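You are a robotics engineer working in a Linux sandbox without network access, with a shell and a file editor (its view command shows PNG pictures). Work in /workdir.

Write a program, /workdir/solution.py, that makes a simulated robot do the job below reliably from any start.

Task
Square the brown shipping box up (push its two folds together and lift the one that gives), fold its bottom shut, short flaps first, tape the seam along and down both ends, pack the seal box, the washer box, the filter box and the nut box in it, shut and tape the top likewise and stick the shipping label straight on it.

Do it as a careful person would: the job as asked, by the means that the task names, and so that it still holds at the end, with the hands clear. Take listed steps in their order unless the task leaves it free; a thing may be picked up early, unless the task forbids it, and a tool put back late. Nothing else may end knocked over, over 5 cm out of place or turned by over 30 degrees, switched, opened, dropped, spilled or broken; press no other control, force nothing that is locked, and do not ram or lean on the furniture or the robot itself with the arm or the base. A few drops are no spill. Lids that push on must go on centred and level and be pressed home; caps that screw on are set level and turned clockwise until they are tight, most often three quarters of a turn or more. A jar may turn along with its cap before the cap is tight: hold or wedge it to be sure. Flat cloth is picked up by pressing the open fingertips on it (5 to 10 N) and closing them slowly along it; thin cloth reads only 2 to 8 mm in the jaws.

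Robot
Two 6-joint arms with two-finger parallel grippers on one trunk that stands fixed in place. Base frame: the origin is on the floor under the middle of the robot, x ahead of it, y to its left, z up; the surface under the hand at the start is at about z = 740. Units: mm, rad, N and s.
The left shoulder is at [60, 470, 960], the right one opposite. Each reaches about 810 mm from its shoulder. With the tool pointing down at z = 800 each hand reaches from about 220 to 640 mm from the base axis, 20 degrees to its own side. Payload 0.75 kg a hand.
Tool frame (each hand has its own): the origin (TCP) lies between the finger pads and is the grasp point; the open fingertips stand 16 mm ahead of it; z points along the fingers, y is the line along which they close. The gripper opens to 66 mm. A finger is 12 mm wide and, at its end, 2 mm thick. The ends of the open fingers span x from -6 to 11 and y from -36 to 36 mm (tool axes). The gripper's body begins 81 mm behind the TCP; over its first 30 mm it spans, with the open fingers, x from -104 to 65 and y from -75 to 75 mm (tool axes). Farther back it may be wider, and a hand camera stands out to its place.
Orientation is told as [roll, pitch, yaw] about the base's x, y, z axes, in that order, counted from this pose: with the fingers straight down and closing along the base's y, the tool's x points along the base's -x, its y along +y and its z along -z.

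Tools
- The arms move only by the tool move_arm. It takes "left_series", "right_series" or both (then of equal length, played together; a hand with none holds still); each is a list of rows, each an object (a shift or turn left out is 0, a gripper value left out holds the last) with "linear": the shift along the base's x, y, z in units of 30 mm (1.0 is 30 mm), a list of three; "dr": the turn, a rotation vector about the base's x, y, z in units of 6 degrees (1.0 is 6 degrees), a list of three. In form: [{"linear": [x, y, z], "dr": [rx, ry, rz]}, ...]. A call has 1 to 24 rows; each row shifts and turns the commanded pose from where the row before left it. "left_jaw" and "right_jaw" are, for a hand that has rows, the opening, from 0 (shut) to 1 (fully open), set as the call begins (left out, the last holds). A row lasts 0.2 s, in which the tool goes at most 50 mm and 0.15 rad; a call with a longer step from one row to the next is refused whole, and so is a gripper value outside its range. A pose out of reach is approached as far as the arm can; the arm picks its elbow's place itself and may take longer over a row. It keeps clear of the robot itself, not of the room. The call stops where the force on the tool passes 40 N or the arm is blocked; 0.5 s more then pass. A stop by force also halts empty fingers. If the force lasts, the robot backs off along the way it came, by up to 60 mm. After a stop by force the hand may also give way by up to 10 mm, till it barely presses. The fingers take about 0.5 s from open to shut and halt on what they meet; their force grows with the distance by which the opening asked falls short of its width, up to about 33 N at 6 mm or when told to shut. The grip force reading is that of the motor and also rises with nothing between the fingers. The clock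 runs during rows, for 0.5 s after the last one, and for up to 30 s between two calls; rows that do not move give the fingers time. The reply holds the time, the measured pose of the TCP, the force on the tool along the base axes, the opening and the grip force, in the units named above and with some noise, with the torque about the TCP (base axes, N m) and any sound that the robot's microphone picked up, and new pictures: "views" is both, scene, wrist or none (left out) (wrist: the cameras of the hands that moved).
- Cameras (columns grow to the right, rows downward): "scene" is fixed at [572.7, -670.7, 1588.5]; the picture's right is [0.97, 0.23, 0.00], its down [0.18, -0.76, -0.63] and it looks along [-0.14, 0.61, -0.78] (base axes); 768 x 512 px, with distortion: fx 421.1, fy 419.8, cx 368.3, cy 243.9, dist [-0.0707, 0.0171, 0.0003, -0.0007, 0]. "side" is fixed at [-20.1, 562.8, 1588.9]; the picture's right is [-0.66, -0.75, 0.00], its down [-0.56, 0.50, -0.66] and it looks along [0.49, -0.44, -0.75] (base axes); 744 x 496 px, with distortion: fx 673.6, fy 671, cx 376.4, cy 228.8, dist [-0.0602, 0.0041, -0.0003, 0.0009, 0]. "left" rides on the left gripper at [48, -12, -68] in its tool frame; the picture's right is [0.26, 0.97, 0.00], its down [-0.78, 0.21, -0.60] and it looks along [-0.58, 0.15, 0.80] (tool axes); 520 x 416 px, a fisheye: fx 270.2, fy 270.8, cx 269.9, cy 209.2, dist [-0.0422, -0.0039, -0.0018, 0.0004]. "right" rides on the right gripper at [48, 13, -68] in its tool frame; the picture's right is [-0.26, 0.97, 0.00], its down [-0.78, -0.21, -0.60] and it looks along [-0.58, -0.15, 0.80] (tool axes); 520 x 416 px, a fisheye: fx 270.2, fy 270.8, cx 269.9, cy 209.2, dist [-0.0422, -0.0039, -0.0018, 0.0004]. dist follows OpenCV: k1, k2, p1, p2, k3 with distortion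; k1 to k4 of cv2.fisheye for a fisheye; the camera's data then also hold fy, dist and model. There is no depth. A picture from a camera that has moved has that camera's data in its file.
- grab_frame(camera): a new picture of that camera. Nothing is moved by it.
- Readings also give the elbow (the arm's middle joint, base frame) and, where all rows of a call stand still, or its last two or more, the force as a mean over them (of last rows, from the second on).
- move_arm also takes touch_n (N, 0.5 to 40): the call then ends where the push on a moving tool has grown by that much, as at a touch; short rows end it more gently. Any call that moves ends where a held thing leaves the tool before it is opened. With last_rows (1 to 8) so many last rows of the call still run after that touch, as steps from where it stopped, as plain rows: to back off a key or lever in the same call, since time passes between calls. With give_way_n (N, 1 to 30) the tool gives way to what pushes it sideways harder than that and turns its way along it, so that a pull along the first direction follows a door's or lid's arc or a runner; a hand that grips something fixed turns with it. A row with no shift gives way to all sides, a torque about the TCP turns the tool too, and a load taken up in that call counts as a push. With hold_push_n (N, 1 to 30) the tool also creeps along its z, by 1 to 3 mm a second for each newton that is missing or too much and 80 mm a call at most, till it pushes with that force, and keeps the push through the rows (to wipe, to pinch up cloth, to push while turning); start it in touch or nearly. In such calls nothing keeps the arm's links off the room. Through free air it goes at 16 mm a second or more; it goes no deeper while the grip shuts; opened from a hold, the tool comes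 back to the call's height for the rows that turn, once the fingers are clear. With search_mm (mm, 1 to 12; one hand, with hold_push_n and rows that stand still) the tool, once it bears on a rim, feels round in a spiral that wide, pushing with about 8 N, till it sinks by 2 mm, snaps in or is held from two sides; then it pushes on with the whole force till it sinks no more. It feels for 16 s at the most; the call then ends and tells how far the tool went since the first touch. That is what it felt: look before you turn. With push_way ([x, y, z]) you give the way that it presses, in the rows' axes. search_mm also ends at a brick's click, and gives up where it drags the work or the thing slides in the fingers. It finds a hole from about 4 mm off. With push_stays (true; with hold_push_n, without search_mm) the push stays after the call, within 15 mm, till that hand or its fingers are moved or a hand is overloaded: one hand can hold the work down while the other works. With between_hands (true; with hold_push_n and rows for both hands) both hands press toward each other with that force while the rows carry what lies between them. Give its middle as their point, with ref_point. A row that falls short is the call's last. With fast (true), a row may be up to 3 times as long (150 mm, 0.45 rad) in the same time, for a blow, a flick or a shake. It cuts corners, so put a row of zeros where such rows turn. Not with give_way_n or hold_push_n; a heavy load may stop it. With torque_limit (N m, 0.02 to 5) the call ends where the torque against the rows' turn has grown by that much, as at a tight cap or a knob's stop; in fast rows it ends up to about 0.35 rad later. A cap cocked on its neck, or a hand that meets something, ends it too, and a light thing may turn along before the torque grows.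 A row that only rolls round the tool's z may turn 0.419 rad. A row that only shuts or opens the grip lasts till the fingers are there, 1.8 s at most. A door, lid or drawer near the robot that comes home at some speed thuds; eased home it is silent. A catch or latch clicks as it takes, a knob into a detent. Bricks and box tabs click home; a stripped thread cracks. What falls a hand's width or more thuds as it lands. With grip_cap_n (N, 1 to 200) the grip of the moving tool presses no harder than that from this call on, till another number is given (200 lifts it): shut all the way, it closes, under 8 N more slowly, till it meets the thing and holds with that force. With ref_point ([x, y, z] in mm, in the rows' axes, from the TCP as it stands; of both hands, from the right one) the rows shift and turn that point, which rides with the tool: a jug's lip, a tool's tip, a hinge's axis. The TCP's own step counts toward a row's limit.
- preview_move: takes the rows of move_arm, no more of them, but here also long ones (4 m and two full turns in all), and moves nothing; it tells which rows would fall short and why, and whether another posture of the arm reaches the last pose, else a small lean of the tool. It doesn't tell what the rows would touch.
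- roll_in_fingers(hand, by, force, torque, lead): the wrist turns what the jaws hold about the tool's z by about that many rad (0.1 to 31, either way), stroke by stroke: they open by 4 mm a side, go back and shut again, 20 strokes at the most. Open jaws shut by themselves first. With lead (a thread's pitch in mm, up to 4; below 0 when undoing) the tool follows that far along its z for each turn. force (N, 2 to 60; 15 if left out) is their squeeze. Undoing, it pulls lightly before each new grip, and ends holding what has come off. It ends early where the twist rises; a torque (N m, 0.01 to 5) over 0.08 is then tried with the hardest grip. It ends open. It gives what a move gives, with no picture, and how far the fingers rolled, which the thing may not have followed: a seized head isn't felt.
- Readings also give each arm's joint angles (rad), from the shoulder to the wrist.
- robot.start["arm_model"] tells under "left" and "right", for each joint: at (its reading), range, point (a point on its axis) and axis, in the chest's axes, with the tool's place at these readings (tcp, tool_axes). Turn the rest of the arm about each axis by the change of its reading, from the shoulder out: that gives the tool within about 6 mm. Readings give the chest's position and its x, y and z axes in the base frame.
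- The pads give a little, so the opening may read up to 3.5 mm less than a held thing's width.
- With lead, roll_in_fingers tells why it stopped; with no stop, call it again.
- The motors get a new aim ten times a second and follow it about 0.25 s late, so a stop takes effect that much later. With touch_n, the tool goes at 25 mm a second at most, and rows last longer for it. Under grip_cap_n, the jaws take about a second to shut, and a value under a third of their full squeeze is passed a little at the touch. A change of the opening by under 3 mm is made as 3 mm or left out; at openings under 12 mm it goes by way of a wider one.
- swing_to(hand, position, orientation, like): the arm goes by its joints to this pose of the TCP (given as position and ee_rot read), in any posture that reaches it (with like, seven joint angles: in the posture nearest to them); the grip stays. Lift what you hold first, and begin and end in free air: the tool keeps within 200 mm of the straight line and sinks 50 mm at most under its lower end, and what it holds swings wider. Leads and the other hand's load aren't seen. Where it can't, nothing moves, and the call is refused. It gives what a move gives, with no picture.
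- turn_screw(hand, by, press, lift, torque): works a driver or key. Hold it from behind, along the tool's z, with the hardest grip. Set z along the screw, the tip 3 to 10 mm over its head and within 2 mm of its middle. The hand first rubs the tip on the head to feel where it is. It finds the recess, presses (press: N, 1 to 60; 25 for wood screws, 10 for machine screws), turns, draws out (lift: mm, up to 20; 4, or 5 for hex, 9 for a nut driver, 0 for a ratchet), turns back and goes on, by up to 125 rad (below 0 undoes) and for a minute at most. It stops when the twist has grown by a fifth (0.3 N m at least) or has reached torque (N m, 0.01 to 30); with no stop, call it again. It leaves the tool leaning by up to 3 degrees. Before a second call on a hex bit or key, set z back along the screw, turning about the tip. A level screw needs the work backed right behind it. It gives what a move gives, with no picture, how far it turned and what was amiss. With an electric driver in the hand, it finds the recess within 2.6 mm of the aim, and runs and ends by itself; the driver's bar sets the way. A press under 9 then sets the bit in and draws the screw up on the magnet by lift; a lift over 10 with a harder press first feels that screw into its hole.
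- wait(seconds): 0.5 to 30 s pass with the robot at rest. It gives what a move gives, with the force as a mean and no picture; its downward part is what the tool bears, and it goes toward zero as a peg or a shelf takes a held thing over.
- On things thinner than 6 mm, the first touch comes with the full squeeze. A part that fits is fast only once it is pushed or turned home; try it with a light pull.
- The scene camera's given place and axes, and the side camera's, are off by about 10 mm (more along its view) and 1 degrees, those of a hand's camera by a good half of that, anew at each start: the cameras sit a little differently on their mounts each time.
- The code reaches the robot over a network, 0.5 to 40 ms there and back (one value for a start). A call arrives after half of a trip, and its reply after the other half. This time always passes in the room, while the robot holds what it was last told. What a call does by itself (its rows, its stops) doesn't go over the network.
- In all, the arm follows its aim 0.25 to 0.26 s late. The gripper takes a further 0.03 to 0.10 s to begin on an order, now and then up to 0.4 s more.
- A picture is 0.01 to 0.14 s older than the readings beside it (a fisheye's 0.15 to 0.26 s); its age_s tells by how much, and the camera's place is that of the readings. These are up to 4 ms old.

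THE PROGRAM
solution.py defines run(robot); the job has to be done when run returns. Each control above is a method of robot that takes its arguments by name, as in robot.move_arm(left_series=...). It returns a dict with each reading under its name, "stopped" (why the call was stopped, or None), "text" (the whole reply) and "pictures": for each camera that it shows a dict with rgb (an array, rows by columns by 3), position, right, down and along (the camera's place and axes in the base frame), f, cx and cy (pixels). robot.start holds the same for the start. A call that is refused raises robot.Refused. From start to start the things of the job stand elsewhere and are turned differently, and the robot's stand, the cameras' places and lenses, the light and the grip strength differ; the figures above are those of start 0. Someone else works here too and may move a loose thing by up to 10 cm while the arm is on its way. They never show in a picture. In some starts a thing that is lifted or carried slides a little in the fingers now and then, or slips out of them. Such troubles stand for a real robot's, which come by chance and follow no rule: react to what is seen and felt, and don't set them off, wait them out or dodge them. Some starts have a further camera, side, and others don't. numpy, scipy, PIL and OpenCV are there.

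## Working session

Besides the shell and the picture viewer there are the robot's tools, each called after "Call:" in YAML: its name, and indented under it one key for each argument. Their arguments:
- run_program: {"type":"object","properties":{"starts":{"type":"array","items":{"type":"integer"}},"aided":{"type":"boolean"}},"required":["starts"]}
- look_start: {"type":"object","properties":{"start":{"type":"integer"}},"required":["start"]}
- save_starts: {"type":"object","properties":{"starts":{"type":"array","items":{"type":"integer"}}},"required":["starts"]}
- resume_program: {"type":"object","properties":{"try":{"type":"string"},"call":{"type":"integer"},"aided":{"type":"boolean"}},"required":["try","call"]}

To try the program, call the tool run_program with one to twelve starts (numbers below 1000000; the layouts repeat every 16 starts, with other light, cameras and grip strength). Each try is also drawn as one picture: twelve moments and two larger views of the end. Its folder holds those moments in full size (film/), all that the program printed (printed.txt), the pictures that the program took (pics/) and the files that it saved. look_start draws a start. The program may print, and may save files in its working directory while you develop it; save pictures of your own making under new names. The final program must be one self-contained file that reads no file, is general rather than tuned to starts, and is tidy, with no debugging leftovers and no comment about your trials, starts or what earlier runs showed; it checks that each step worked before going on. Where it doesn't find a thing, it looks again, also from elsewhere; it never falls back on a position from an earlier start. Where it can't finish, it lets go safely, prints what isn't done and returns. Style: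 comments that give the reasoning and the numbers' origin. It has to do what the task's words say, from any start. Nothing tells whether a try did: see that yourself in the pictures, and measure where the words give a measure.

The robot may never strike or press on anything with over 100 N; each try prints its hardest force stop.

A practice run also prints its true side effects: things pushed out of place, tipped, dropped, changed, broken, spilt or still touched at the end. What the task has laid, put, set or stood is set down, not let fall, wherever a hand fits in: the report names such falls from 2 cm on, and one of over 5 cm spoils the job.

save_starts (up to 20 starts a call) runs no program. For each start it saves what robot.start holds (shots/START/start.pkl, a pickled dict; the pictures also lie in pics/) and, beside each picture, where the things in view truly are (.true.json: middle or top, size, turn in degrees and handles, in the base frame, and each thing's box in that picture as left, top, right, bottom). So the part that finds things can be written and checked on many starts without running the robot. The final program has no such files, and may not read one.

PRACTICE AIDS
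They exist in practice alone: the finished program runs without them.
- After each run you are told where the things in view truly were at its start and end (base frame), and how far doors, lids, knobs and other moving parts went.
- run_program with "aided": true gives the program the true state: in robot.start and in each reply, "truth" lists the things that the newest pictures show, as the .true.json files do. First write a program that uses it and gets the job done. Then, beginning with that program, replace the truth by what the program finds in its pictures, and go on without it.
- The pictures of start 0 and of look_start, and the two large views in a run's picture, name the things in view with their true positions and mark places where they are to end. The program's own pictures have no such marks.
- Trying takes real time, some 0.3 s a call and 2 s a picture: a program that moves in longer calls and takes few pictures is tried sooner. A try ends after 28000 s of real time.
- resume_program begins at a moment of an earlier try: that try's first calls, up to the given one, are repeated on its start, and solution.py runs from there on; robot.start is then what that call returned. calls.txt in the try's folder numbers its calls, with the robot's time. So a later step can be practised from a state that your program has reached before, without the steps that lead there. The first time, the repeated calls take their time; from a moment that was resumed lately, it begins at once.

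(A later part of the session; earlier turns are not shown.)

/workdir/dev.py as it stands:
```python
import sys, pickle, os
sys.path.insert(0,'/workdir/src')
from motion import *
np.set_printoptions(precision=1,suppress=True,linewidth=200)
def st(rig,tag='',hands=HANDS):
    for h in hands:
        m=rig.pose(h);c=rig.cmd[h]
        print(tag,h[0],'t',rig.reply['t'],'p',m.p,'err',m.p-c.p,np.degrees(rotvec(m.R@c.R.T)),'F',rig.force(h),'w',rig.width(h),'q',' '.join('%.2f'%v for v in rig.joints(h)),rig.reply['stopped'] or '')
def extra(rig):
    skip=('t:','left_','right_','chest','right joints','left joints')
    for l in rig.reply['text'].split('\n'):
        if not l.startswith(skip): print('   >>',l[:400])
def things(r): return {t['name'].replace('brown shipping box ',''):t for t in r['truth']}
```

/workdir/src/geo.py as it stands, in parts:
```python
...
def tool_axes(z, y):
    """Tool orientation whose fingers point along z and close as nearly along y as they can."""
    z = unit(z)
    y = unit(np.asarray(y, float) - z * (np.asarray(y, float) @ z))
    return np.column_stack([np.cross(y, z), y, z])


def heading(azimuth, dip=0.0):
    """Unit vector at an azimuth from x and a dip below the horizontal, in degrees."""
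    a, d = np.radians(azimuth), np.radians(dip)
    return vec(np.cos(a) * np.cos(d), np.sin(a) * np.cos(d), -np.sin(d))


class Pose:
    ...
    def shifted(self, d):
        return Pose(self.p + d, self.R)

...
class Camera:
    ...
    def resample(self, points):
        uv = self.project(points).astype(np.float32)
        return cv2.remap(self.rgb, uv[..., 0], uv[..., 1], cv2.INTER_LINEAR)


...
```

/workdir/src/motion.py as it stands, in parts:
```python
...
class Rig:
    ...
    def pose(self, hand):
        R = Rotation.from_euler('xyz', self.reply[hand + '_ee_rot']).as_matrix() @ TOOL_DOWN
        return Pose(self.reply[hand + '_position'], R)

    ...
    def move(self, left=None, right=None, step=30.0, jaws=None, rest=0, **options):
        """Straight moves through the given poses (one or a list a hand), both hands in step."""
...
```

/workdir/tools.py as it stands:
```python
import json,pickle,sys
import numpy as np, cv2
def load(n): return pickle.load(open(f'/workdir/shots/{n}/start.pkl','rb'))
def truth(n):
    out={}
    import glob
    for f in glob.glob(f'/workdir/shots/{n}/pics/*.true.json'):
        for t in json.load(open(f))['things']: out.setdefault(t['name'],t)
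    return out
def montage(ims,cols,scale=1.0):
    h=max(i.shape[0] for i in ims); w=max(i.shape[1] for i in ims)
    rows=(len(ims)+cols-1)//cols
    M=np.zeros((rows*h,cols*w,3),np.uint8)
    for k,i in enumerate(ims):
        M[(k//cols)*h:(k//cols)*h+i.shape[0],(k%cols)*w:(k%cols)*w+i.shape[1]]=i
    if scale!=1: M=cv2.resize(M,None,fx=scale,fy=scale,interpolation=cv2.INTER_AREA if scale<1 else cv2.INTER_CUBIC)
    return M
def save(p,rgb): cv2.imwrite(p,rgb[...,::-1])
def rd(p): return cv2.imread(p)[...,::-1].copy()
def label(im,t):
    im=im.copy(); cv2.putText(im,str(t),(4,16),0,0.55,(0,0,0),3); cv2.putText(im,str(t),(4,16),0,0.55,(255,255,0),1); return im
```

```bash
cd /workdir; head -28 runs/004_start4/printed.txt | cut -c1-170; cat >> tools.py <<'EOF'
sys.path.insert(0,'/workdir/src')
from geo import *
def plane_view(cam,o,u,v,w,h,s):
    """o: top-left, u: right dir, v: down dir, s px/mm"""
    a,b=np.meshgrid(np.arange(int(w*s))/s,np.arange(int(h*s))/s)
    return cam.resample(np.asarray(o,float)+a[...,None]*np.asarray(u,float)+b[...,None]*np.asarray(v,float))
def grid(im,s,x0,y0,sx=1,sy=1,d=20):
    im=im.copy(); o=im.copy()
    for k in range(0,int(im.shape[1]/s)+1,d):
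        cv2.line(o,(int(k*s),0),(int(k*s),im.shape[0]),(0,255,255),1); cv2.putText(im,str(x0+sx*k),(int(k*s)+2,12),0,0.4,(255,255,0),1); cv2.putText(o,str(x0+sx*k),(int(k*s)+2,12),0,0.4,(255,255,0),1)
    for k in range(0,int(im.shape[0]/s)+1,d):
        cv2.line(o,(0,int(k*s)),(im.shape[1],int(k*s)),(0,255,255),1); cv2.putText(im,str(y0+sy*k),(2,int(k*s)+12),0,0.4,(255,255,0),1); cv2.putText(o,str(y0+sy*k),(2,int(k*s)+12),0,0.4,(255,255,0),1)
    return cv2.addWeighted(im,0.7,o,0.3,0)
def gamma(im,g=0.6): return (255*(im/255.)**g).astype(np.uint8)
EOF
python3 -c "
from tools import *
P=pickle.load(open('runs/004_start4/pics.pkl','rb'))
ims=[grid(gamma(plane_view(Camera(P[k]),[240,-230,800],X,-Y,340,160,2.5),0.7),2.5,240,-230,1,-1) for k in ('g0','g1','g2','g3')]
save('tmp/a.png',montage(ims,2))
save('tmp/b.png',montage([P[k]['rgb'][::-1,::-1] for k in ('b0','b1')]+[gamma(P['closed']['rgb'],0.5),gamma(P['g2']['rgb'],0.6)],2,1.5))
"
```

```text
a l t 2.6 p [ 302.   498.1 1053.1] err [ 2.  -1.9  3.1] [-0.3 -0.3  0.1] F [6.1 0.7 2.9] w 66.0 q -0.12 -0.38 1.98 0.01 1.54 -0.12 
a r t 2.6 p [ 399.8 -329.7  961.7] err [-0.2  0.3  1.7] [ 0.4  0.7 -0.1] F [7.3 3.1 0.2] w 66.0 q 0.39 0.08 1.80 0.01 1.26 0.38 
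w r t 3.6 p [ 399.4 -329.8  961.6] err [-0.6  0.2  1.6] [ 0.4  0.7 -0. ] F [ 7.7  3.6 -0.5] w 66.0 q 0.39 0.08 1.80 0.01 1.26 0.38 
w r t 4.6 p [ 399.3 -329.9  961.6] err [-0.7  0.1  1.6] [ 0.4  0.7 -0. ] F [6.7 3.4 0.2] w 66.0 q 0.39 0.08 1.80 0.01 1.26 0.38 
w r t 5.6 p [ 399.2 -329.9  961.2] err [-0.8  0.1  1.2] [ 0.4  0.7 -0. ] F [7.9 2.9 0.7] w 66.0 q 0.39 0.08 1.80 0.01 1.26 0.38 
g0 r t 7.2 p [ 397.  -330.2  965.5] err [-3.  -0.2  5.5] [ 0.5  0.3 -0.2] F [-6.6 -1.2 -1.5] w 66.0 q 0.33 0.27 1.57 0.12 1.62 0.32 
g1 r t 9.1 p [ 495.  -347.9  883.1] err [-5.   2.1  3.1] [ 0.9  0.4 -0.4] F [-10.9  -2.8  -0.9] w 66.0 q 0.23 0.66 1.22 0.09 1.60 0.22 
g2 r t 10.5 p [ 533.2 -359.1  862.8] err [-6.8  0.9  2.8] [ 0.6  0.6 -0.3] F [-10.5  -2.1   0.4] w 66.0 q 0.21 0.71 1.17 0.05 1.46 0.20 
g3 r t 13.0 p [ 331.9 -337.1  863.4] err [ 1.9 -2.1  3.4] [ 0.8  0.  -0.1] F [ 7.6  1.6 -1.7] w 66.0 q 0.37 0.23 2.01 0.14 1.22 0.30 
g4 r t 14.6 p [ 394.  -333.9  865.9] err [-6.   1.1  5.9] [ 0.8  0.  -0.4] F [-8.3 -2.1 -0.6] w 66.0 q 0.32 0.39 1.75 0.12 1.32 0.28 
b r t 18.1 p [ 476.6 -125.3  898.4] err [-3.4 -5.3 -1.6] [0.2 0.6 0.2] F [-6.8 -7.3  0.3] w 66.0 q 0.72 0.42 1.63 -0.14 0.58 0.76 
b r t 20.1 p [479.1  17.7 898.6] err [-0.9 -2.3 -1.4] [-0.2  0.3  0.2] F [ -6.7 -10.    0.2] w 66.0 q 0.92 0.69 1.23 -0.36 0.57 1.03 
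c l t 23.4 p [415.5 235.3 898.6] err [-4.5  5.3 -1.4] [0.4 0.2 0.1] F [-7.3  5.2 -1. ] w 0.0 q 0.58 0.34 1.67 -0.00 1.15 0.59 
c r t 23.4 p [ 399.5 -300.2  951.6] err [-0.5 -0.2  1.6] [ 0.6  0.3 -0.2] F [ 4.4  3.6 -0.6] w 66.0 q 0.46 0.13 1.78 0.01 1.24 0.46 
dz l t 24.2 p [416.2 235.  897.2] err [-3.8  5.  -0.8] [0.4 0.1 0.1] F [-6.7  5.8  0.7] w 0.0 q 0.58 0.34 1.67 -0.00 1.14 0.59 
dz l t 24.9 p [416.6 234.7 895.9] err [-3.4  4.7 -0.1] [0.4 0.2 0.2] F [-5.3  5.5  0.5] w 0.0 q 0.58 0.34 1.67 -0.00 1.14 0.59 
dz l t 25.6 p [417.  233.1 894.1] err [-3.   3.1  0.1] [0.3 0.  0.1] F [-4.9  4.1  0.2] w 0.0 q 0.59 0.35 1.67 -0.00 1.13 0.59 
dz l t 26.4 p [418.  232.5 893.3] err [-2.   2.5  1.3] [ 0.1 -0.2  0.1] F [-1.5  1.6  1.4] w 0.0 q 0.59 0.35 1.67 -0.00 1.13 0.59 
dz l t 27.1 p [418.6 232.  892.2] err [-1.4  2.   2.2] [ 0.  -0.3  0.1] F [0.4 0.4 2.3] w 0.0 q 0.59 0.35 1.67 -0.00 1.12 0.59 
dz l t 27.8 p [419.6 231.3 892.1] err [-0.4  1.3  4.1] [-0.1 -0.6  0.1] F [1.2 0.2 3.9] w 0.0 q 0.59 0.35 1.67 -0.00 1.11 0.59 
dz l t 28.6 p [418.8 231.7 891.8] err [-1.2  1.7  1.8] [ 0.  -0.4  0.1] F [-2.1  0.8  1.2] w 0.0 q 0.59 0.35 1.67 -0.00 1.12 0.59 
dz l t 29.3 p [417.7 232.6 891.8] err [-2.3  2.6 -0.2] [ 0.2 -0.1  0.1] F [-2.8  1.9  0.4] w 0.0 q 0.59 0.35 1.67 -0.00 1.13 0.59 
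dz l t 30.0 p [417.1 232.9 891.9] err [-2.9  2.9 -2.1] [0.4 0.1 0.1] F [-2.9  2.  -0.8] w 0.0 q 0.59 0.35 1.67 -0.00 1.13 0.59 
dz l t 30.7 p [416.7 233.1 892. ] err [-3.3  3.1 -4. ] [0.5 0.2 0.1] F [-2.   2.  -0.2] w 0.0 q 0.59 0.35 1.67 -0.00 1.13 0.59 
dz l t 31.5 p [415.6 233.8 892.5] err [-4.4  3.8 -5.5] [0.7 0.6 0.1] F [-4.   3.1 -2.6] w 0.0 q 0.59 0.35 1.66 -0.00 1.14 0.59 
dz l t 32.2 p [415.6 234.1 893. ] err [-4.4  4.1 -7. ] [0.7 0.7 0.1] F [-3.3  2.3 -3. ] w 0.0 q 0.59 0.35 1.66 -0.00 1.15 0.59 
pre l t 33.5 p [421.3 230.2 792.5] err [1.3 0.2 2.5] [-0.1 -0.6  0.1] F [ 0.9 -2.2  2.9] w 0.0 q 0.59 0.53 1.75 -0.01 0.85 0.59 
stopped in row 10 (left hand): the force on the tool changed by as much as was asked; the commanded pose now lies on the row's line, as far along as the tool got
```

View /workdir/tmp/a.png

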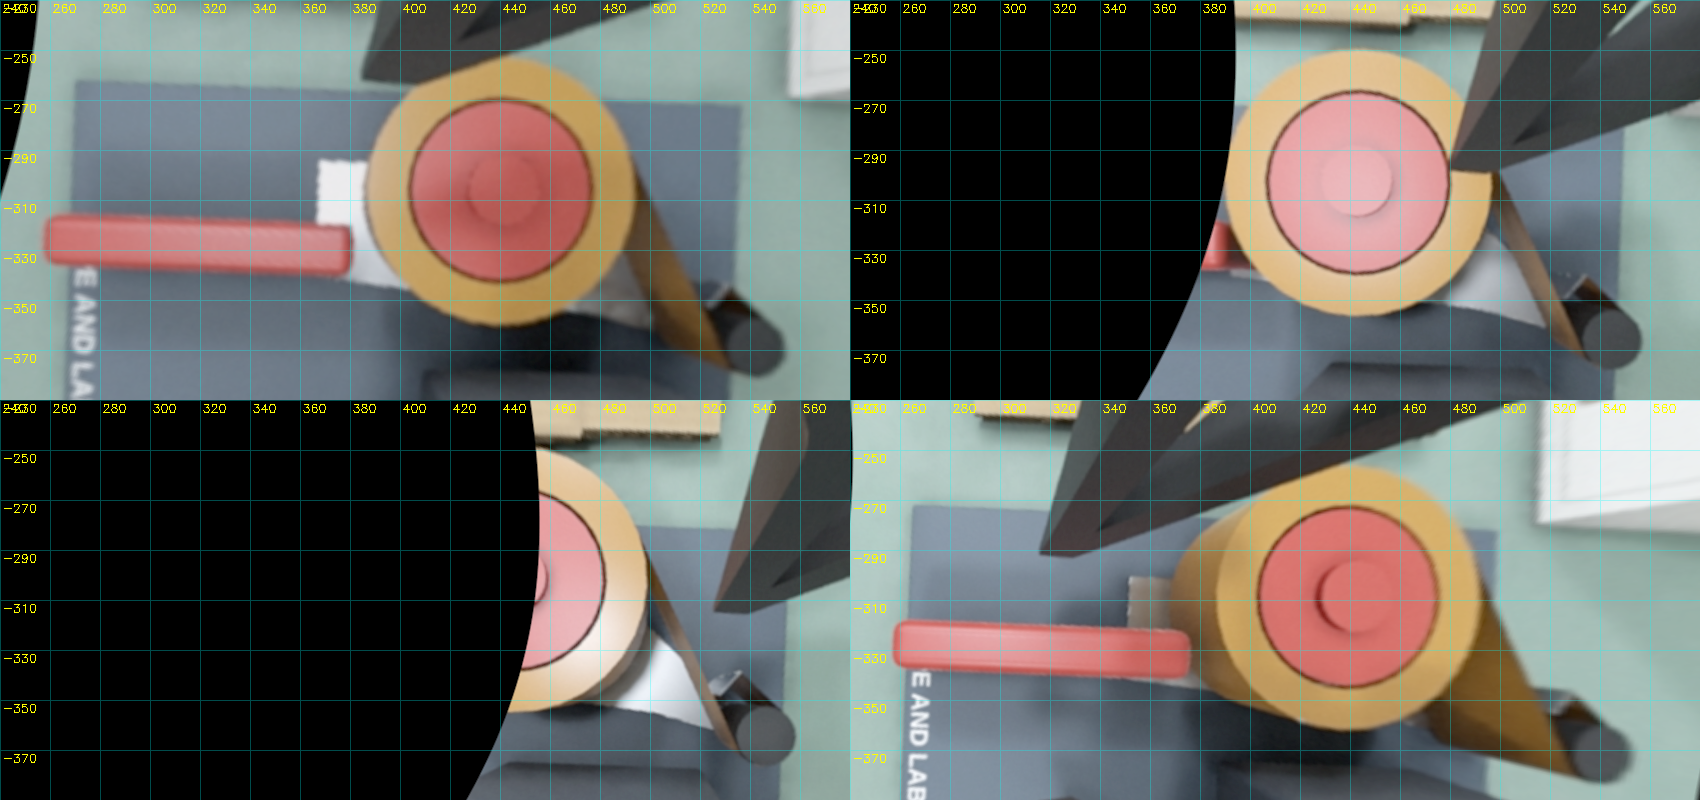

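View /workdir/tmp/b.png

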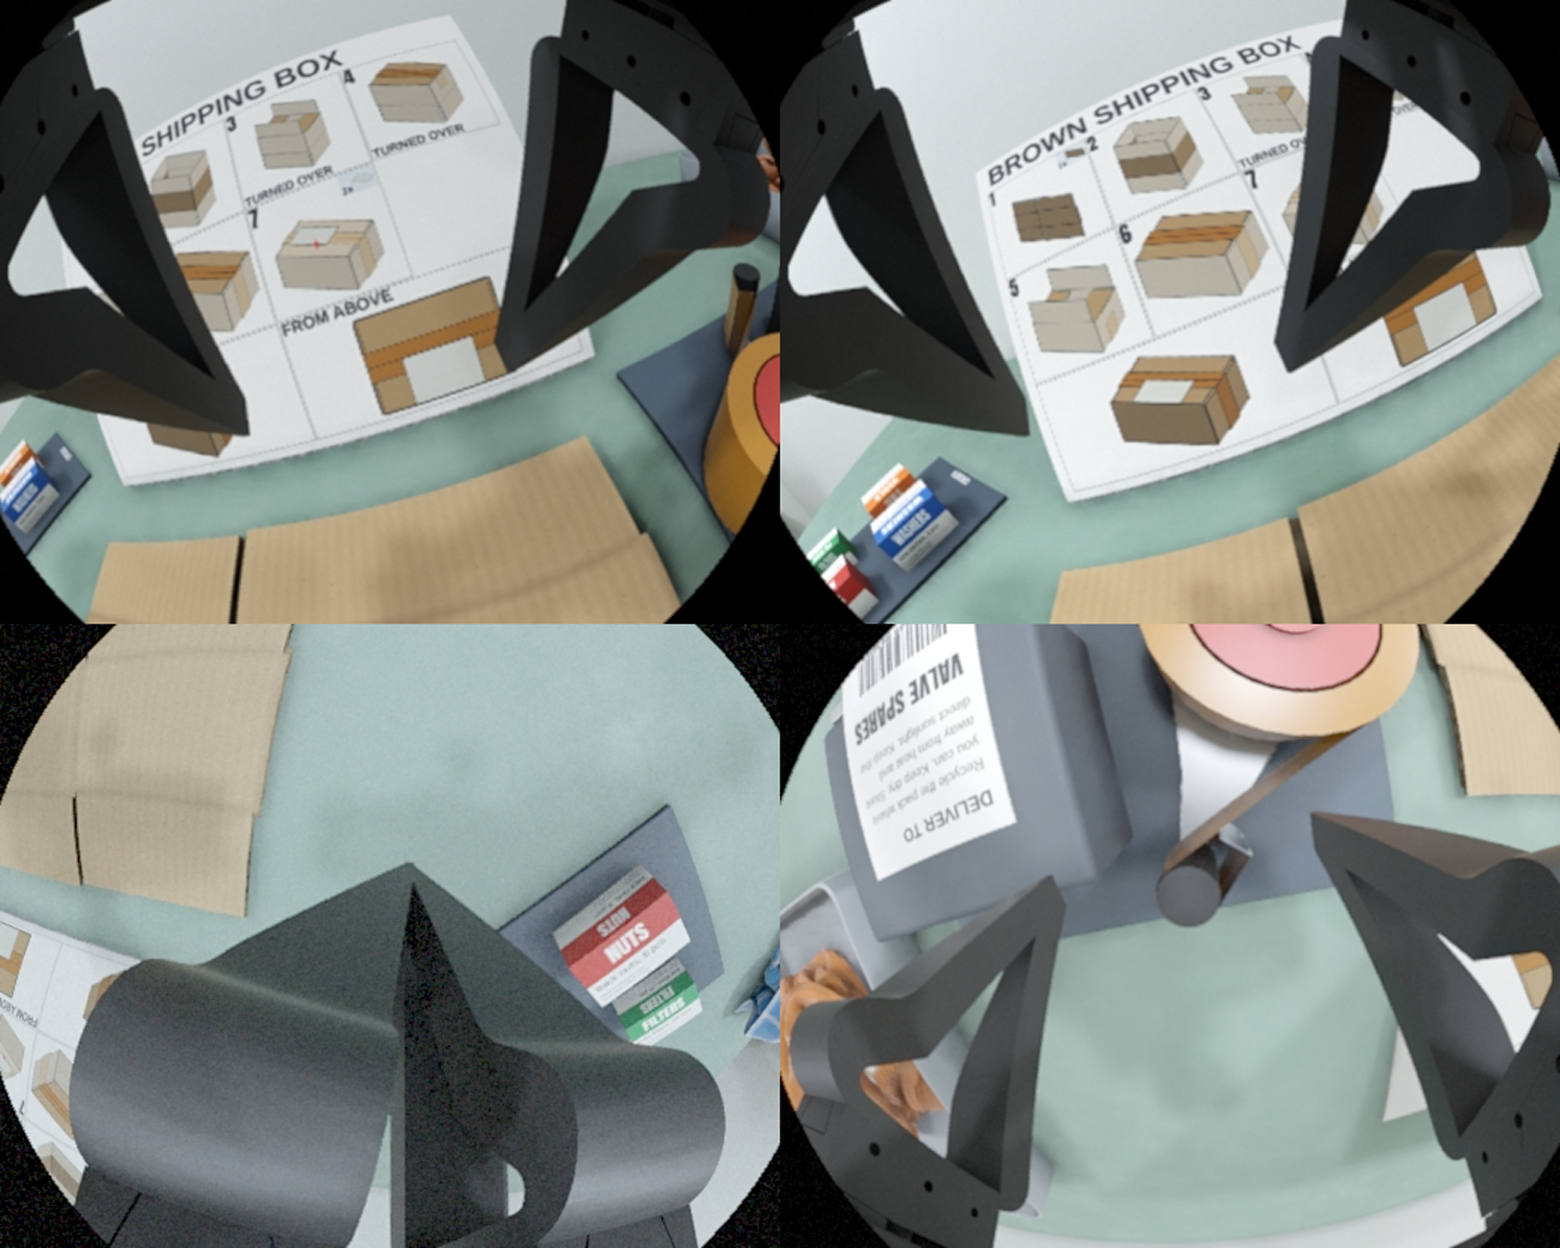

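```bash
cd /workdir; cat >> dev.py <<'EOF'
def boxst(r,tag=''):
    T=things(r)
    s=' '.join('%s=%.0f'%(''.join(w[0] for w in k.split()[:-1])+('W' if k.endswith('wall') else ''),T[k]['now']) if not k.startswith('b') or k.startswith('back') else '' for k in sorted(T) if 'now' in T[k])
    b=T.get('brown shipping box',{})
    print('   BOX',tag,b.get('centre'),b.get('yaw'),b.get('tilt'),s)
EOF
cat > solution.py <<'EOF'
import sys
sys.path.insert(0,'/workdir')
from dev import *
def run(robot):
    rig=Rig(robot)
    def show(tag,pic=False):
        st(rig,tag); 
        r=robot.grab_frame(camera='side') if pic else rig.reply
        boxst(r)
    RL=tool_axes(heading(-70,55),-X); RR=tool_axes(heading(70,55),X)
    RL=tool_axes(heading(-90,55),X); RR=tool_axes(heading(90,55),-X)
    print(RL[:,0],RR[:,0])
    def tip(p,R): return Pose(np.array(p,float)-R@vec(3,0,16),R)
    rig.move(left=tip([410,200,850],RL),right=tip([410,-230,850],RR),jaws={'left':50,'right':50});show('above')
    rig.move(left=tip([410,180,775],RL),right=tip([410,-225,775],RR));show('low')
    rig.move(left=tip([410,180,730],RL),step=5,touch_n=4);
    rig.move(right=tip([410,-225,730],RR),step=5,touch_n=4);show('touch',True)
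    l=rig.cmd['left'];r=rig.cmd['right']
    l=l.shifted([0,-18,-1]); r=r.shifted([0,12,0])
    rig.move(left=l,right=r,step=5);show('in')
    for k in range(4):
        r=r.shifted([0,4,1]); rig.move(right=r,step=5);show('push')
    base=r
    for a in (8,16,25,40,60,75,90):
        r=base.shifted([0,150*(1-np.cos(np.radians(a))),150*np.sin(np.radians(a))])
        rig.move(right=r,step=10);show('arc%d'%a,a in(25,90))
    rig.move(right=r.shifted([0,-30,-10]),step=5);show('back',True)
EOF
```

```text
(no output)
```

Call:
run_program:
  starts: [4]
  aided: true

```text
start 4: the program ran to its end; ended at 23 s after 21 calls; force stops 0; side effects: none; picture: runs/005_start4/film.png
truly, at the start (base frame, mm): brown shipping box middle [410.0, 50.0, 742.0], turned -90.0 degrees; seal box middle [631.0, 421.0, 764.0], turned 150.0 degrees; brown shipping box inside top [365.0, 50.0, 818.0], turned -90.0 degrees; washer box middle [579.0, 336.0, 766.0], turned 145.0 degrees; filter box middle [521.0, 489.0, 763.0], turned 147.0 degrees; nut box middle [468.0, 405.0, 765.0], turned 151.0 degrees; shipping label middle [450.0, -450.0, 821.0], turned -90.0 degrees; brown shipping box back bottom flap middle [321.0, -100.0, 751.0], turned to 0.0 degrees (shut 90.0, open 0.0); brown shipping box back wall middle [410.0, -100.0, 751.0], turned to 178.0 degrees (shut 90.0, open 0.0); brown shipping box front bottom flap middle [321.0, 50.0, 742.0], turned to 0.0 degrees (shut 90.0, open 0.0); brown shipping box left bottom flap middle [325.0, 85.0, 748.0], turned to 0.0 degrees (shut 90.0, open 0.0); brown shipping box back top flap middle [499.0, -100.0, 751.0], turned to 0.0 degrees (shut 90.0, open 0.0); brown shipping box left wall middle [410.0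, 85.0, 748.0], turned to 2.0 degrees (shut 90.0, open 0.0); brown shipping box front top flap middle [499.0, 50.0, 742.0], turned to 0.0 degrees (shut 90.0, open 0.0); brown shipping box left top flap middle [495.0, 85.0, 748.0], turned to 0.0 degrees (shut 90.0, open 0.0); red tape gun middle [410.0, -315.0, 775.0], turned 0.0 degrees
truly, at the end (base frame, mm): brown shipping box middle [410.0, 50.0, 742.0], turned -90.0 degrees; seal box middle [631.0, 421.0, 764.0], turned 150.0 degrees; brown shipping box inside top [365.0, 50.0, 818.0], turned -90.0 degrees; washer box middle [579.0, 336.0, 766.0], turned 145.0 degrees; filter box middle [521.0, 489.0, 763.0], turned 147.0 degrees; nut box middle [468.0, 405.0, 765.0], turned 151.0 degrees; shipping label middle [450.0, -450.0, 821.0], turned -90.0 degrees; brown shipping box left wall middle [410.0, 85.0, 748.0], turned to 2.0 degrees (shut 90.0, open 0.0); brown shipping box left bottom flap middle [325.0, 85.0, 748.0], turned to 0.0 degrees (shut 90.0, open 0.0); brown shipping box left top flap middle [495.0, 85.0, 748.0], turned to 0.0 degrees (shut 90.0, open 0.0); brown shipping box front bottom flap middle [321.0, 50.0, 742.0], turned to 0.0 degrees (shut 90.0, open 0.0); brown shipping box front top flap middle [499.0, 50.0, 742.0], turned to 0.0 degrees (shut 90.0, open 0.0); brown shipping box back wall middle [410.0, -100.0, 751.0], turned to 178.0 degrees (shut 90.0, open 0.0); brown shipping box back top flap middle [499.0, -100.0, 751.0], turned to 0.0 degrees (shut 90.0, open 0.0); brown shipping box back bottom flap middle [321.0, -100.0, 751.0], turned to 0.0 degrees (shut 90.0, open 0.0); order board middle [554.0, 410.0, 743.0], turned 58.0 degrees
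truly, parts that move: brown shipping box back bottom flap turns from 90 (shut) to 0 (open) degrees: 0 at the start, 0 to 0 on the way, 0 at the end; brown shipping box back wall turns from 90 (shut) to 0 (open) degrees: 178 at the start, 178 to 178 on the way, 178 at the end; brown shipping box front bottom flap turns from 90 (shut) to 0 (open) degrees: 0 at the start, 0 to 0 on the way, 0 at the end; brown shipping box left bottom flap turns from 90 (shut) to 0 (open) degrees: 0 at the start, 0 to 0 on the way, 0 at the end; brown shipping box back top flap turns from 90 (shut) to 0 (open) degrees: 0 at the start, 0 to 0 on the way, 0 at the end; brown shipping box left wall turns from 90 (shut) to 0 (open) degrees: 2 at the start, 2 to 2 on the way, 2 at the end; brown shipping box front top flap turns from 90 (shut) to 0 (open) degrees: 0 at the start, 0 to 0 on the way, 0 at the end; brown shipping box left top flap turns from 90 (shut) to 0 (open) degrees: 0 at the start, 0 to 0 on the way, 0 at the end
0] -90.0 0 bb=0 bt=0 bW=178 fb=0 ft=0 lb=0 lt=0 lW=2
arc16 l t 14.1 p [405.2 176.3 758.2] err [-0.2  2.1  2. ] [ 0.3 -0.3 -0.2] F [-3.9  1.8  2. ] w 50.0 q 0.47 0.62 1.92 1.12 0.62 -2.05 
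arc16 r t 14.1 p [ 407.9 -201.3  833.9] err [-1.  -4.5 -5.7] [-0.4  0.8 -0.3] F [-1.4 -0.8 -4.6] w 50.0 q 0.41 0.42 1.94 0.89 0.78 -1.81 
   BOX  [410.0, 50.0, 742.0] -90.0 0 bb=0 bt=0 bW=178 fb=0 ft=0 lb=0 lt=0 lW=2
arc25 l t 15.2 p [405.3 176.2 758.2] err [-0.1  2.   2. ] [ 0.3 -0.3 -0.2] F [-3.   2.7  2.7] w 50.0 q 0.47 0.62 1.92 1.12 0.62 -2.05 
arc25 r t 15.2 p [ 407.9 -192.9  854.6] err [-1.  -4.4 -7.1] [-0.6  0.8 -0.2] F [-1.7 -1.5 -5. ] w 50.0 q 0.43 0.38 1.92 0.84 0.81 -1.73 
   BOX  [410.0, 50.0, 742.0] -90.0 0 bb=0 bt=0 bW=178 fb=0 ft=0 lb=0 lt=0 lW=2
arc40 l t 16.6 p [405.4 176.1 758.2] err [0.  1.9 2. ] [ 0.3 -0.3 -0.2] F [-3.3  2.2  2.8] w 50.0 q 0.47 0.62 1.92 1.12 0.62 -2.05 
arc40 r t 16.6 p [ 409.2 -171.9  886.2] err [ 0.3 -4.4 -8.5] [-0.7  0.9 -0.2] F [-1.  -1.1 -5.4] w 50.0 q 0.47 0.34 1.84 0.78 0.86 -1.58 
   BOX  [410.0, 50.0, 742.0] -90.0 0 bb=0 bt=0 bW=178 fb=0 ft=0 lb=0 lt=0 lW=2
arc60 l t 18.3 p [405.4 175.9 758.2] err [0.  1.7 2. ] [ 0.3 -0.3 -0.2] F [-2.8  1.4  1.1] w 50.0 q 0.47 0.62 1.92 1.12 0.62 -2.05 
arc60 r t 18.3 p [ 410.1 -129.9  921.5] err [ 1.2 -2.3 -6.7] [-0.8  0.6 -0.1] F [-2.2 -1.7 -4.1] w 50.0 q 0.56 0.34 1.71 0.70 0.91 -1.40 
   BOX  [410.0, 50.0, 742.0] -90.0 0 bb=0 bt=0 bW=178 fb=0 ft=0 lb=0 lt=0 lW=2
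arc75 l t 19.6 p [405.2 175.9 758.1] err [-0.2  1.7  1.9] [ 0.3 -0.3 -0.2] F [-2.5  1.2  2.6] w 50.0 q 0.47 0.62 1.92 1.12 0.62 -2.05 
arc75 r t 19.6 p [410.5 -94.1 943.4] err [ 1.6 -2.7  0.2] [-0.4 -0.2 -0.1] F [-7.6 -6.2 -1.4] w 50.0 q 0.63 0.37 1.59 0.65 0.93 -1.27 
   BOX  [410.0, 50.0, 742.0] -90.0 0 bb=0 bt=0 bW=178 fb=0 ft=0 lb=0 lt=0 lW=2
arc90 l t 21.0 p [405.2 175.8 758.1] err [-0.2  1.6  1.9] [ 0.3 -0.3 -0.2] F [-2.4  1.9  0.7] w 50.0 q 0.47 0.62 1.92 1.12 0.62 -2.05 
arc90 r t 21.0 p [411.  -54.5 948.7] err [ 2.1 -1.9  0.4] [-0.5 -0.2 -0.1] F [-7.1 -7.4 -0.6] w 50.0 q 0.70 0.44 1.45 0.60 0.94 -1.16 
   BOX  [410.0, 50.0, 742.0] -90.0 0 bb=0 bt=0 bW=178 fb=0 ft=0 lb=0 lt=0 lW=2
back l t 22.9 p [405.3 175.7 758.1] err [-0.1  1.5  1.9] [ 0.3 -0.4 -0.1] F [-3.   1.9  1.7] w 50.0 q 0.47 0.62 1.92 1.12 0.62 -2.05 
back r t 22.9 p [412.1 -79.4 931.2] err [ 3.2  3.2 -7.1] [-0.9  0.4  0.1] F [ 8.8  7.2 -1.7] w 50.0 q 0.66 0.42 1.54 0.64 0.92 -1.25 
   BOX  [410.0, 50.0, 742.0] -90.0 0 bb=0 bt=0 bW=178 fb=0 ft=0 lb=0 lt=0 lW=2
```

```bash
cd /workdir; grep -v BOX runs/005_start4/printed.txt | head -18 | cut -c1-170
```

```text
[ 0.   0.8 -0.6] [ 0.  -0.8 -0.6]
above l t 3.0 p [406.4 211.  864.1] err [-3.6  4.3 -0.7] [-0.3  1.4  0.5] F [-6.2  4.   1.4] w 50.0 q 0.39 0.33 1.97 0.85 0.81 -1.76 
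above r t 3.0 p [ 407.7 -236.7  873.2] err [-2.3  0.   8.4] [0.4 1.8 0.6] F [-4.1 -1.3  1.4] w 50.0 q 0.32 0.29 1.98 0.82 0.87 -1.80 
low l t 4.1 p [406.  192.1 791.8] err [-4.   5.4  2. ] [-0.2  1.5 -0.1] F [-5.3  2.7  3.7] w 50.0 q 0.43 0.52 1.96 1.01 0.68 -1.95 
low r t 4.1 p [ 410.6 -230.7  799.6] err [0.6 1.  9.8] [0.8 1.5 0.7] F [ 1.8 -0.1  2.4] w 50.0 q 0.33 0.48 2.00 0.99 0.73 -2.03 
touch l t 7.5 p [405.5 192.1 757.3] err [ 0.1 -0.1  0.1] [0.2 0.  0. ] F [1.2 0.2 1.1] w 49.7 q 0.43 0.61 1.95 1.12 0.64 -2.08 stopped in row 3 (right hand): the force on
touch r t 7.5 p [ 408.9 -230.6  794.3] err [0. 0. 0.] [0. 0. 0.] F [-0.8  0.6 -3. ] w 50.2 q 0.33 0.50 2.00 0.99 0.73 -2.04 stopped in row 3 (right hand): the force on th
in l t 8.9 p [404.3 177.  758. ] err [-1.1  2.8  1.8] [ 0.3 -0.2 -0.2] F [-5.3  4.   3.1] w 50.0 q 0.47 0.62 1.93 1.12 0.62 -2.05 
in r t 8.9 p [ 408.1 -222.9  795.7] err [-0.8 -4.3  1.4] [-0.2  0.   0. ] F [-4.3 -2.7 -0.3] w 50.0 q 0.35 0.50 1.99 0.99 0.73 -2.01 
push l t 9.6 p [404.5 176.9 758. ] err [-0.9  2.7  1.8] [ 0.3 -0.2 -0.2] F [-4.7  3.8  3.1] w 50.0 q 0.47 0.62 1.93 1.12 0.62 -2.05 
push r t 9.6 p [ 408.2 -218.4  797. ] err [-0.7 -3.8  1.7] [-0.1  0.1 -0. ] F [-5.1 -2.3 -0.5] w 50.0 q 0.36 0.50 1.98 0.99 0.72 -2.00 
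push l t 10.4 p [404.6 176.8 758. ] err [-0.8  2.6  1.8] [ 0.3 -0.2 -0.3] F [-4.4  3.4  4. ] w 50.0 q 0.47 0.62 1.93 1.12 0.62 -2.05 
push r t 10.4 p [ 408.1 -214.1  798.5] err [-0.8 -3.5  2.2] [-0.1  0.2 -0. ] F [-4.9 -2.2  0.2] w 50.0 q 0.38 0.50 1.98 0.99 0.72 -1.98 
push l t 11.1 p [404.7 176.7 758. ] err [-0.7  2.5  1.8] [ 0.3 -0.2 -0.3] F [-5.8  4.4  3.2] w 50.0 q 0.47 0.62 1.93 1.12 0.62 -2.05 
push r t 11.1 p [ 408.1 -210.   799.4] err [-0.8 -3.4  2.1] [-0.1  0.  -0.1] F [-6.1 -2.6  0.5] w 50.0 q 0.39 0.50 1.97 0.99 0.72 -1.97 
push l t 11.8 p [404.8 176.6 758. ] err [-0.6  2.4  1.8] [ 0.3 -0.2 -0.3] F [-5.9  3.7  3.6] w 50.0 q 0.47 0.62 1.93 1.12 0.62 -2.05 
push r t 11.8 p [ 407.7 -205.2  800.4] err [-1.2 -2.6  2.1] [-0.1  0.  -0.1] F [-4.8 -2.9  0.4] w 50.0 q 0.40 0.50 1.96 0.99 0.72 -1.96 
arc8 l t 12.9 p [405.1 176.4 758.2] err [-0.3  2.2  2. ] [ 0.3 -0.3 -0.2] F [-4.6  3.9  3.2] w 50.0 q 0.47 0.62 1.92 1.12 0.62 -2.05 
```

```bash
cd /workdir; python3 -c "
from tools import *
ims=[]
for n in range(16):
    s=load(n)
    c=max(('scene','side'),key=lambda c:-s['pictures'][c]['along'][2])
    im=gamma(plane_view(Camera(s['pictures'][c]),[900,700,742],-Y,-X,1400,800,0.44),0.75)
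    ims.append(label(grid(im,0.44,700,900,-1,-1,100),n))
save('tmp/a.png',montage(ims,3))
"
```

```text
(no output)
```

View /workdir/tmp/a.png

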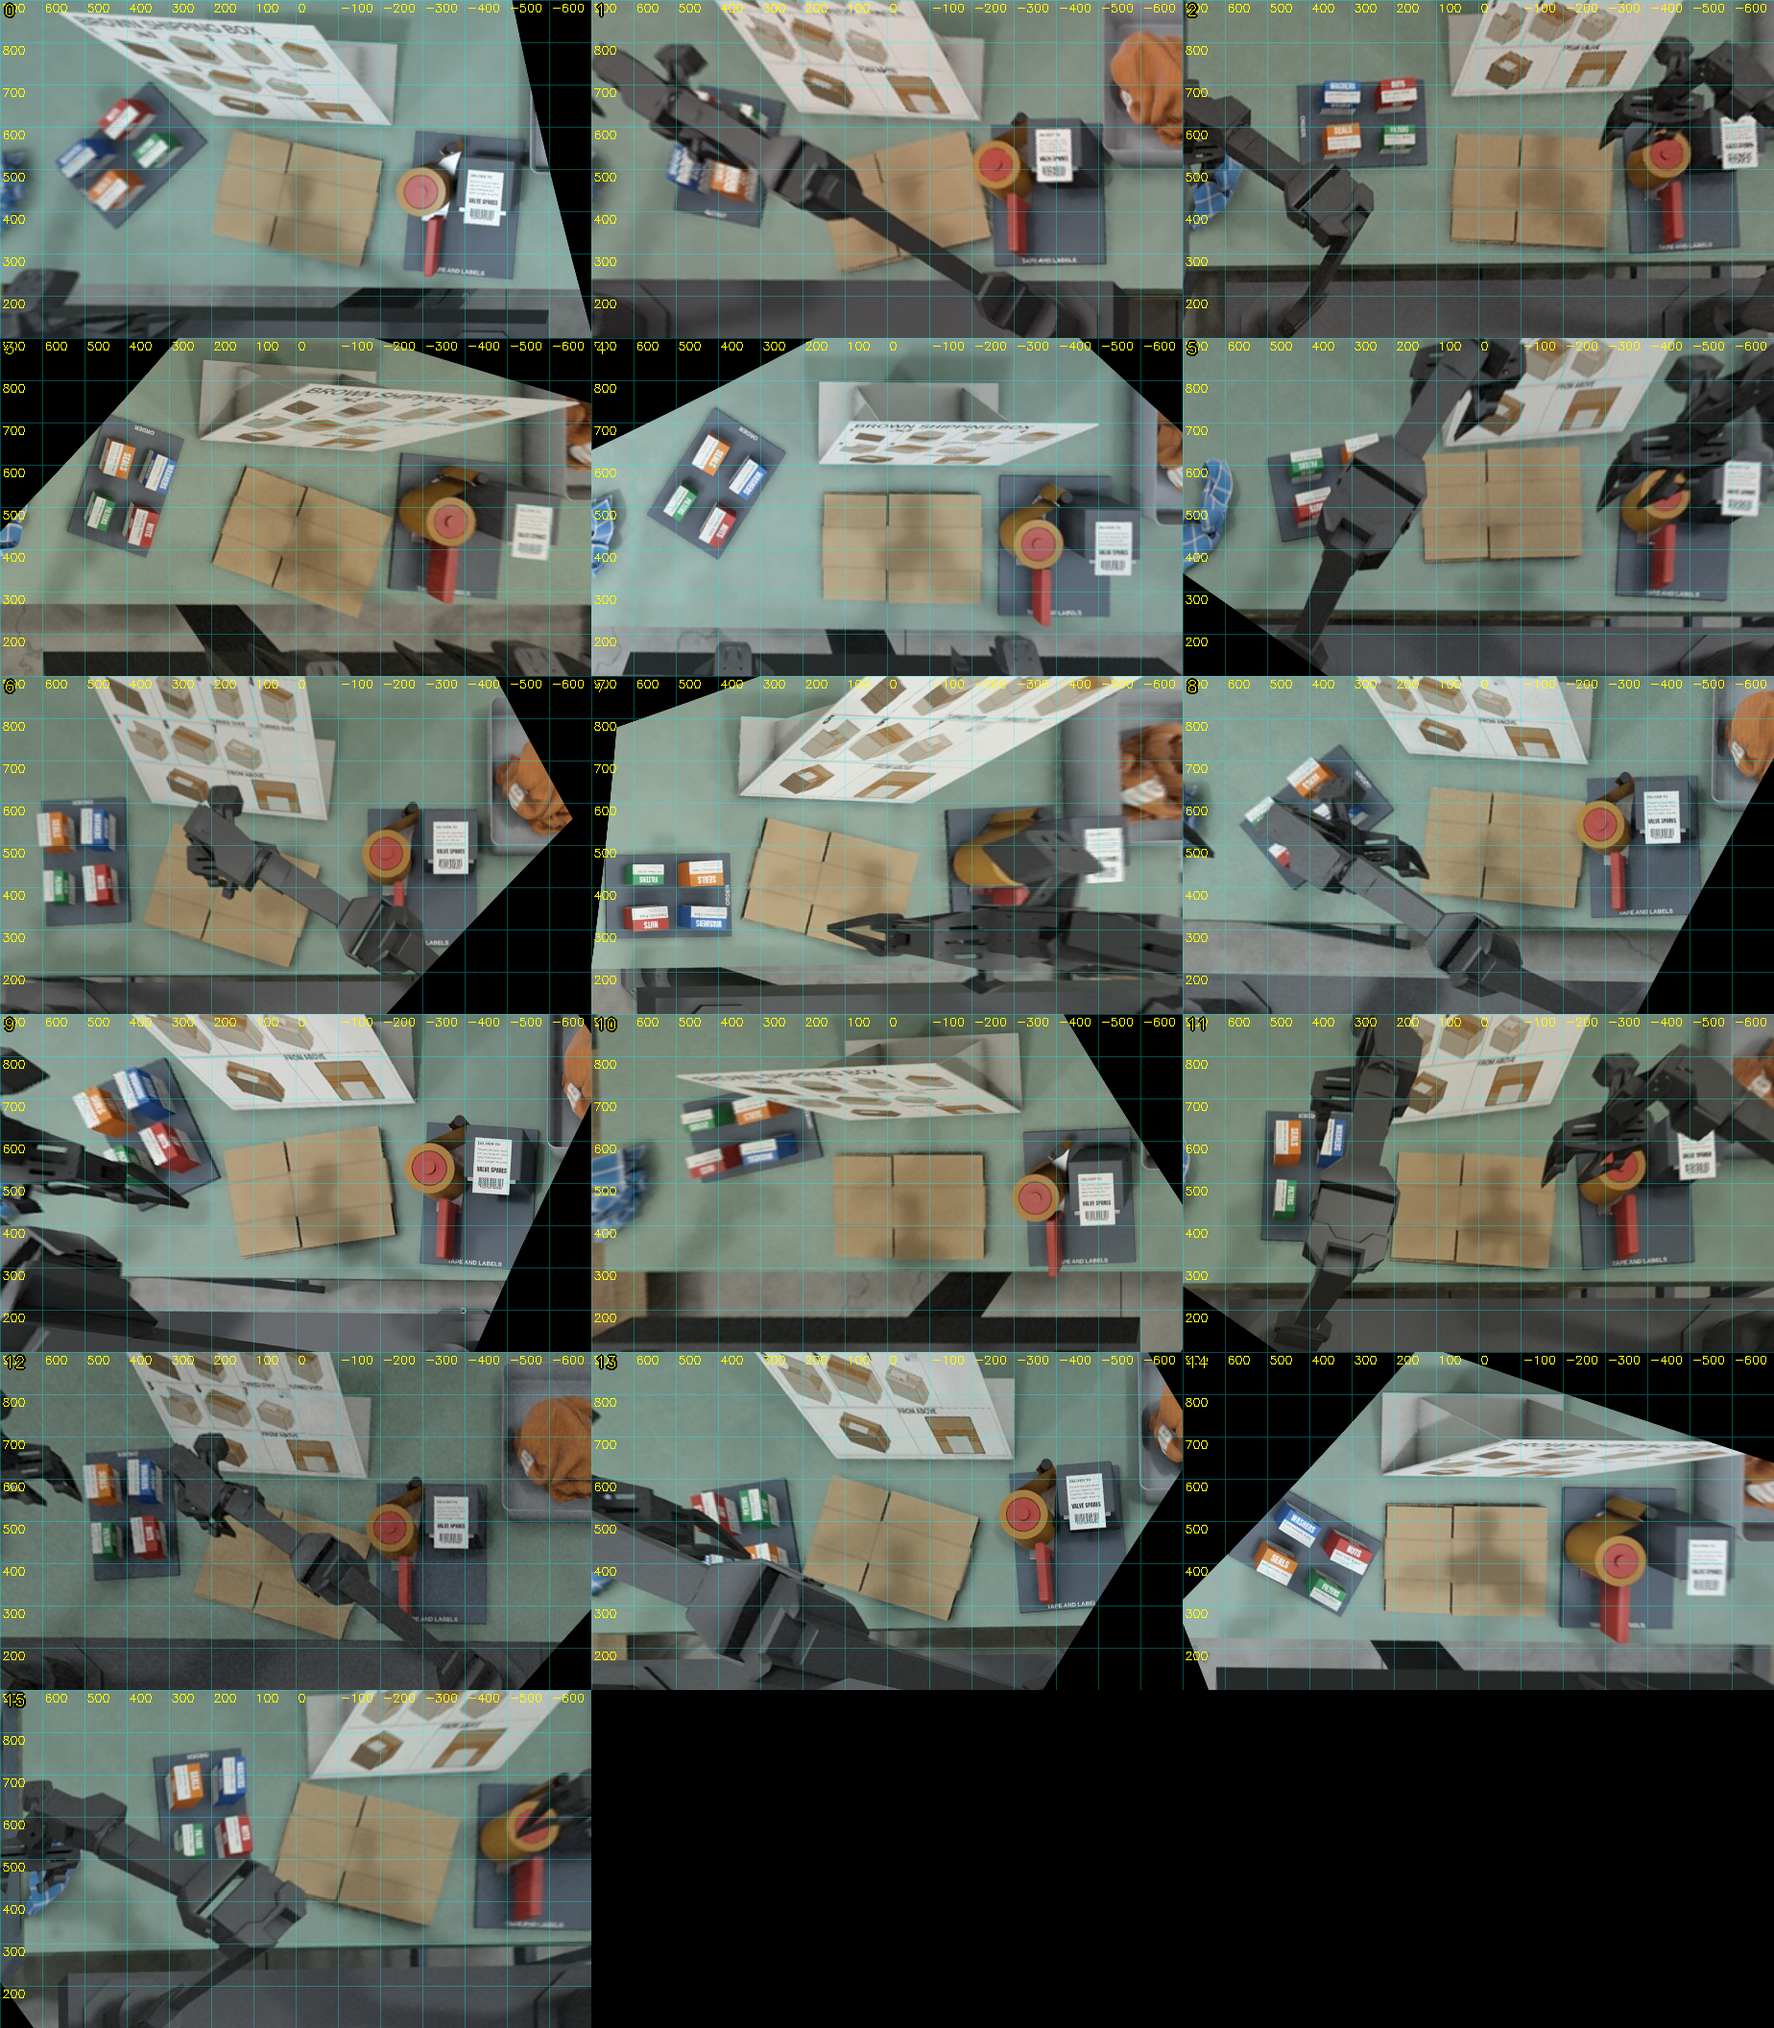

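```bash
cd /workdir; cat > solution.py <<'EOF'
import sys
sys.path.insert(0,'/workdir')
from dev import *
def run(robot):
    rig=Rig(robot)
    pics={}
    def snap(n,c):
        r=robot.grab_frame(camera=c); pics[n]=(r['pictures'][c],rig.pose('left').p,rig.pose('left').R); st(rig,n)
    # right camera looks along +y, level
    Rr=tool_axes(heading(90,-20),-X)
    Rr=tool_axes(heading(80,0),-X)
    rig.move(right=Pose([330,-60,1060],Rr),left=Pose([380,200,960],tool_axes(-Z,Y)),rest=2)
    snap('a','right')
    rig.move(left=Pose([380,200,960],tool_axes(-Z,X)),rest=2)
    snap('b','right')
    rig.move(jaws={'left':0},rest=4)
    snap('c','right')
    rig.move(left=Pose([380,200,960],tool_axes(-Z,-Y+X*0.001)),rest=2)
    snap('d','right')
    pickle.dump(pics,open('pics.pkl','wb'))
EOF
```

```text
(no output)
```

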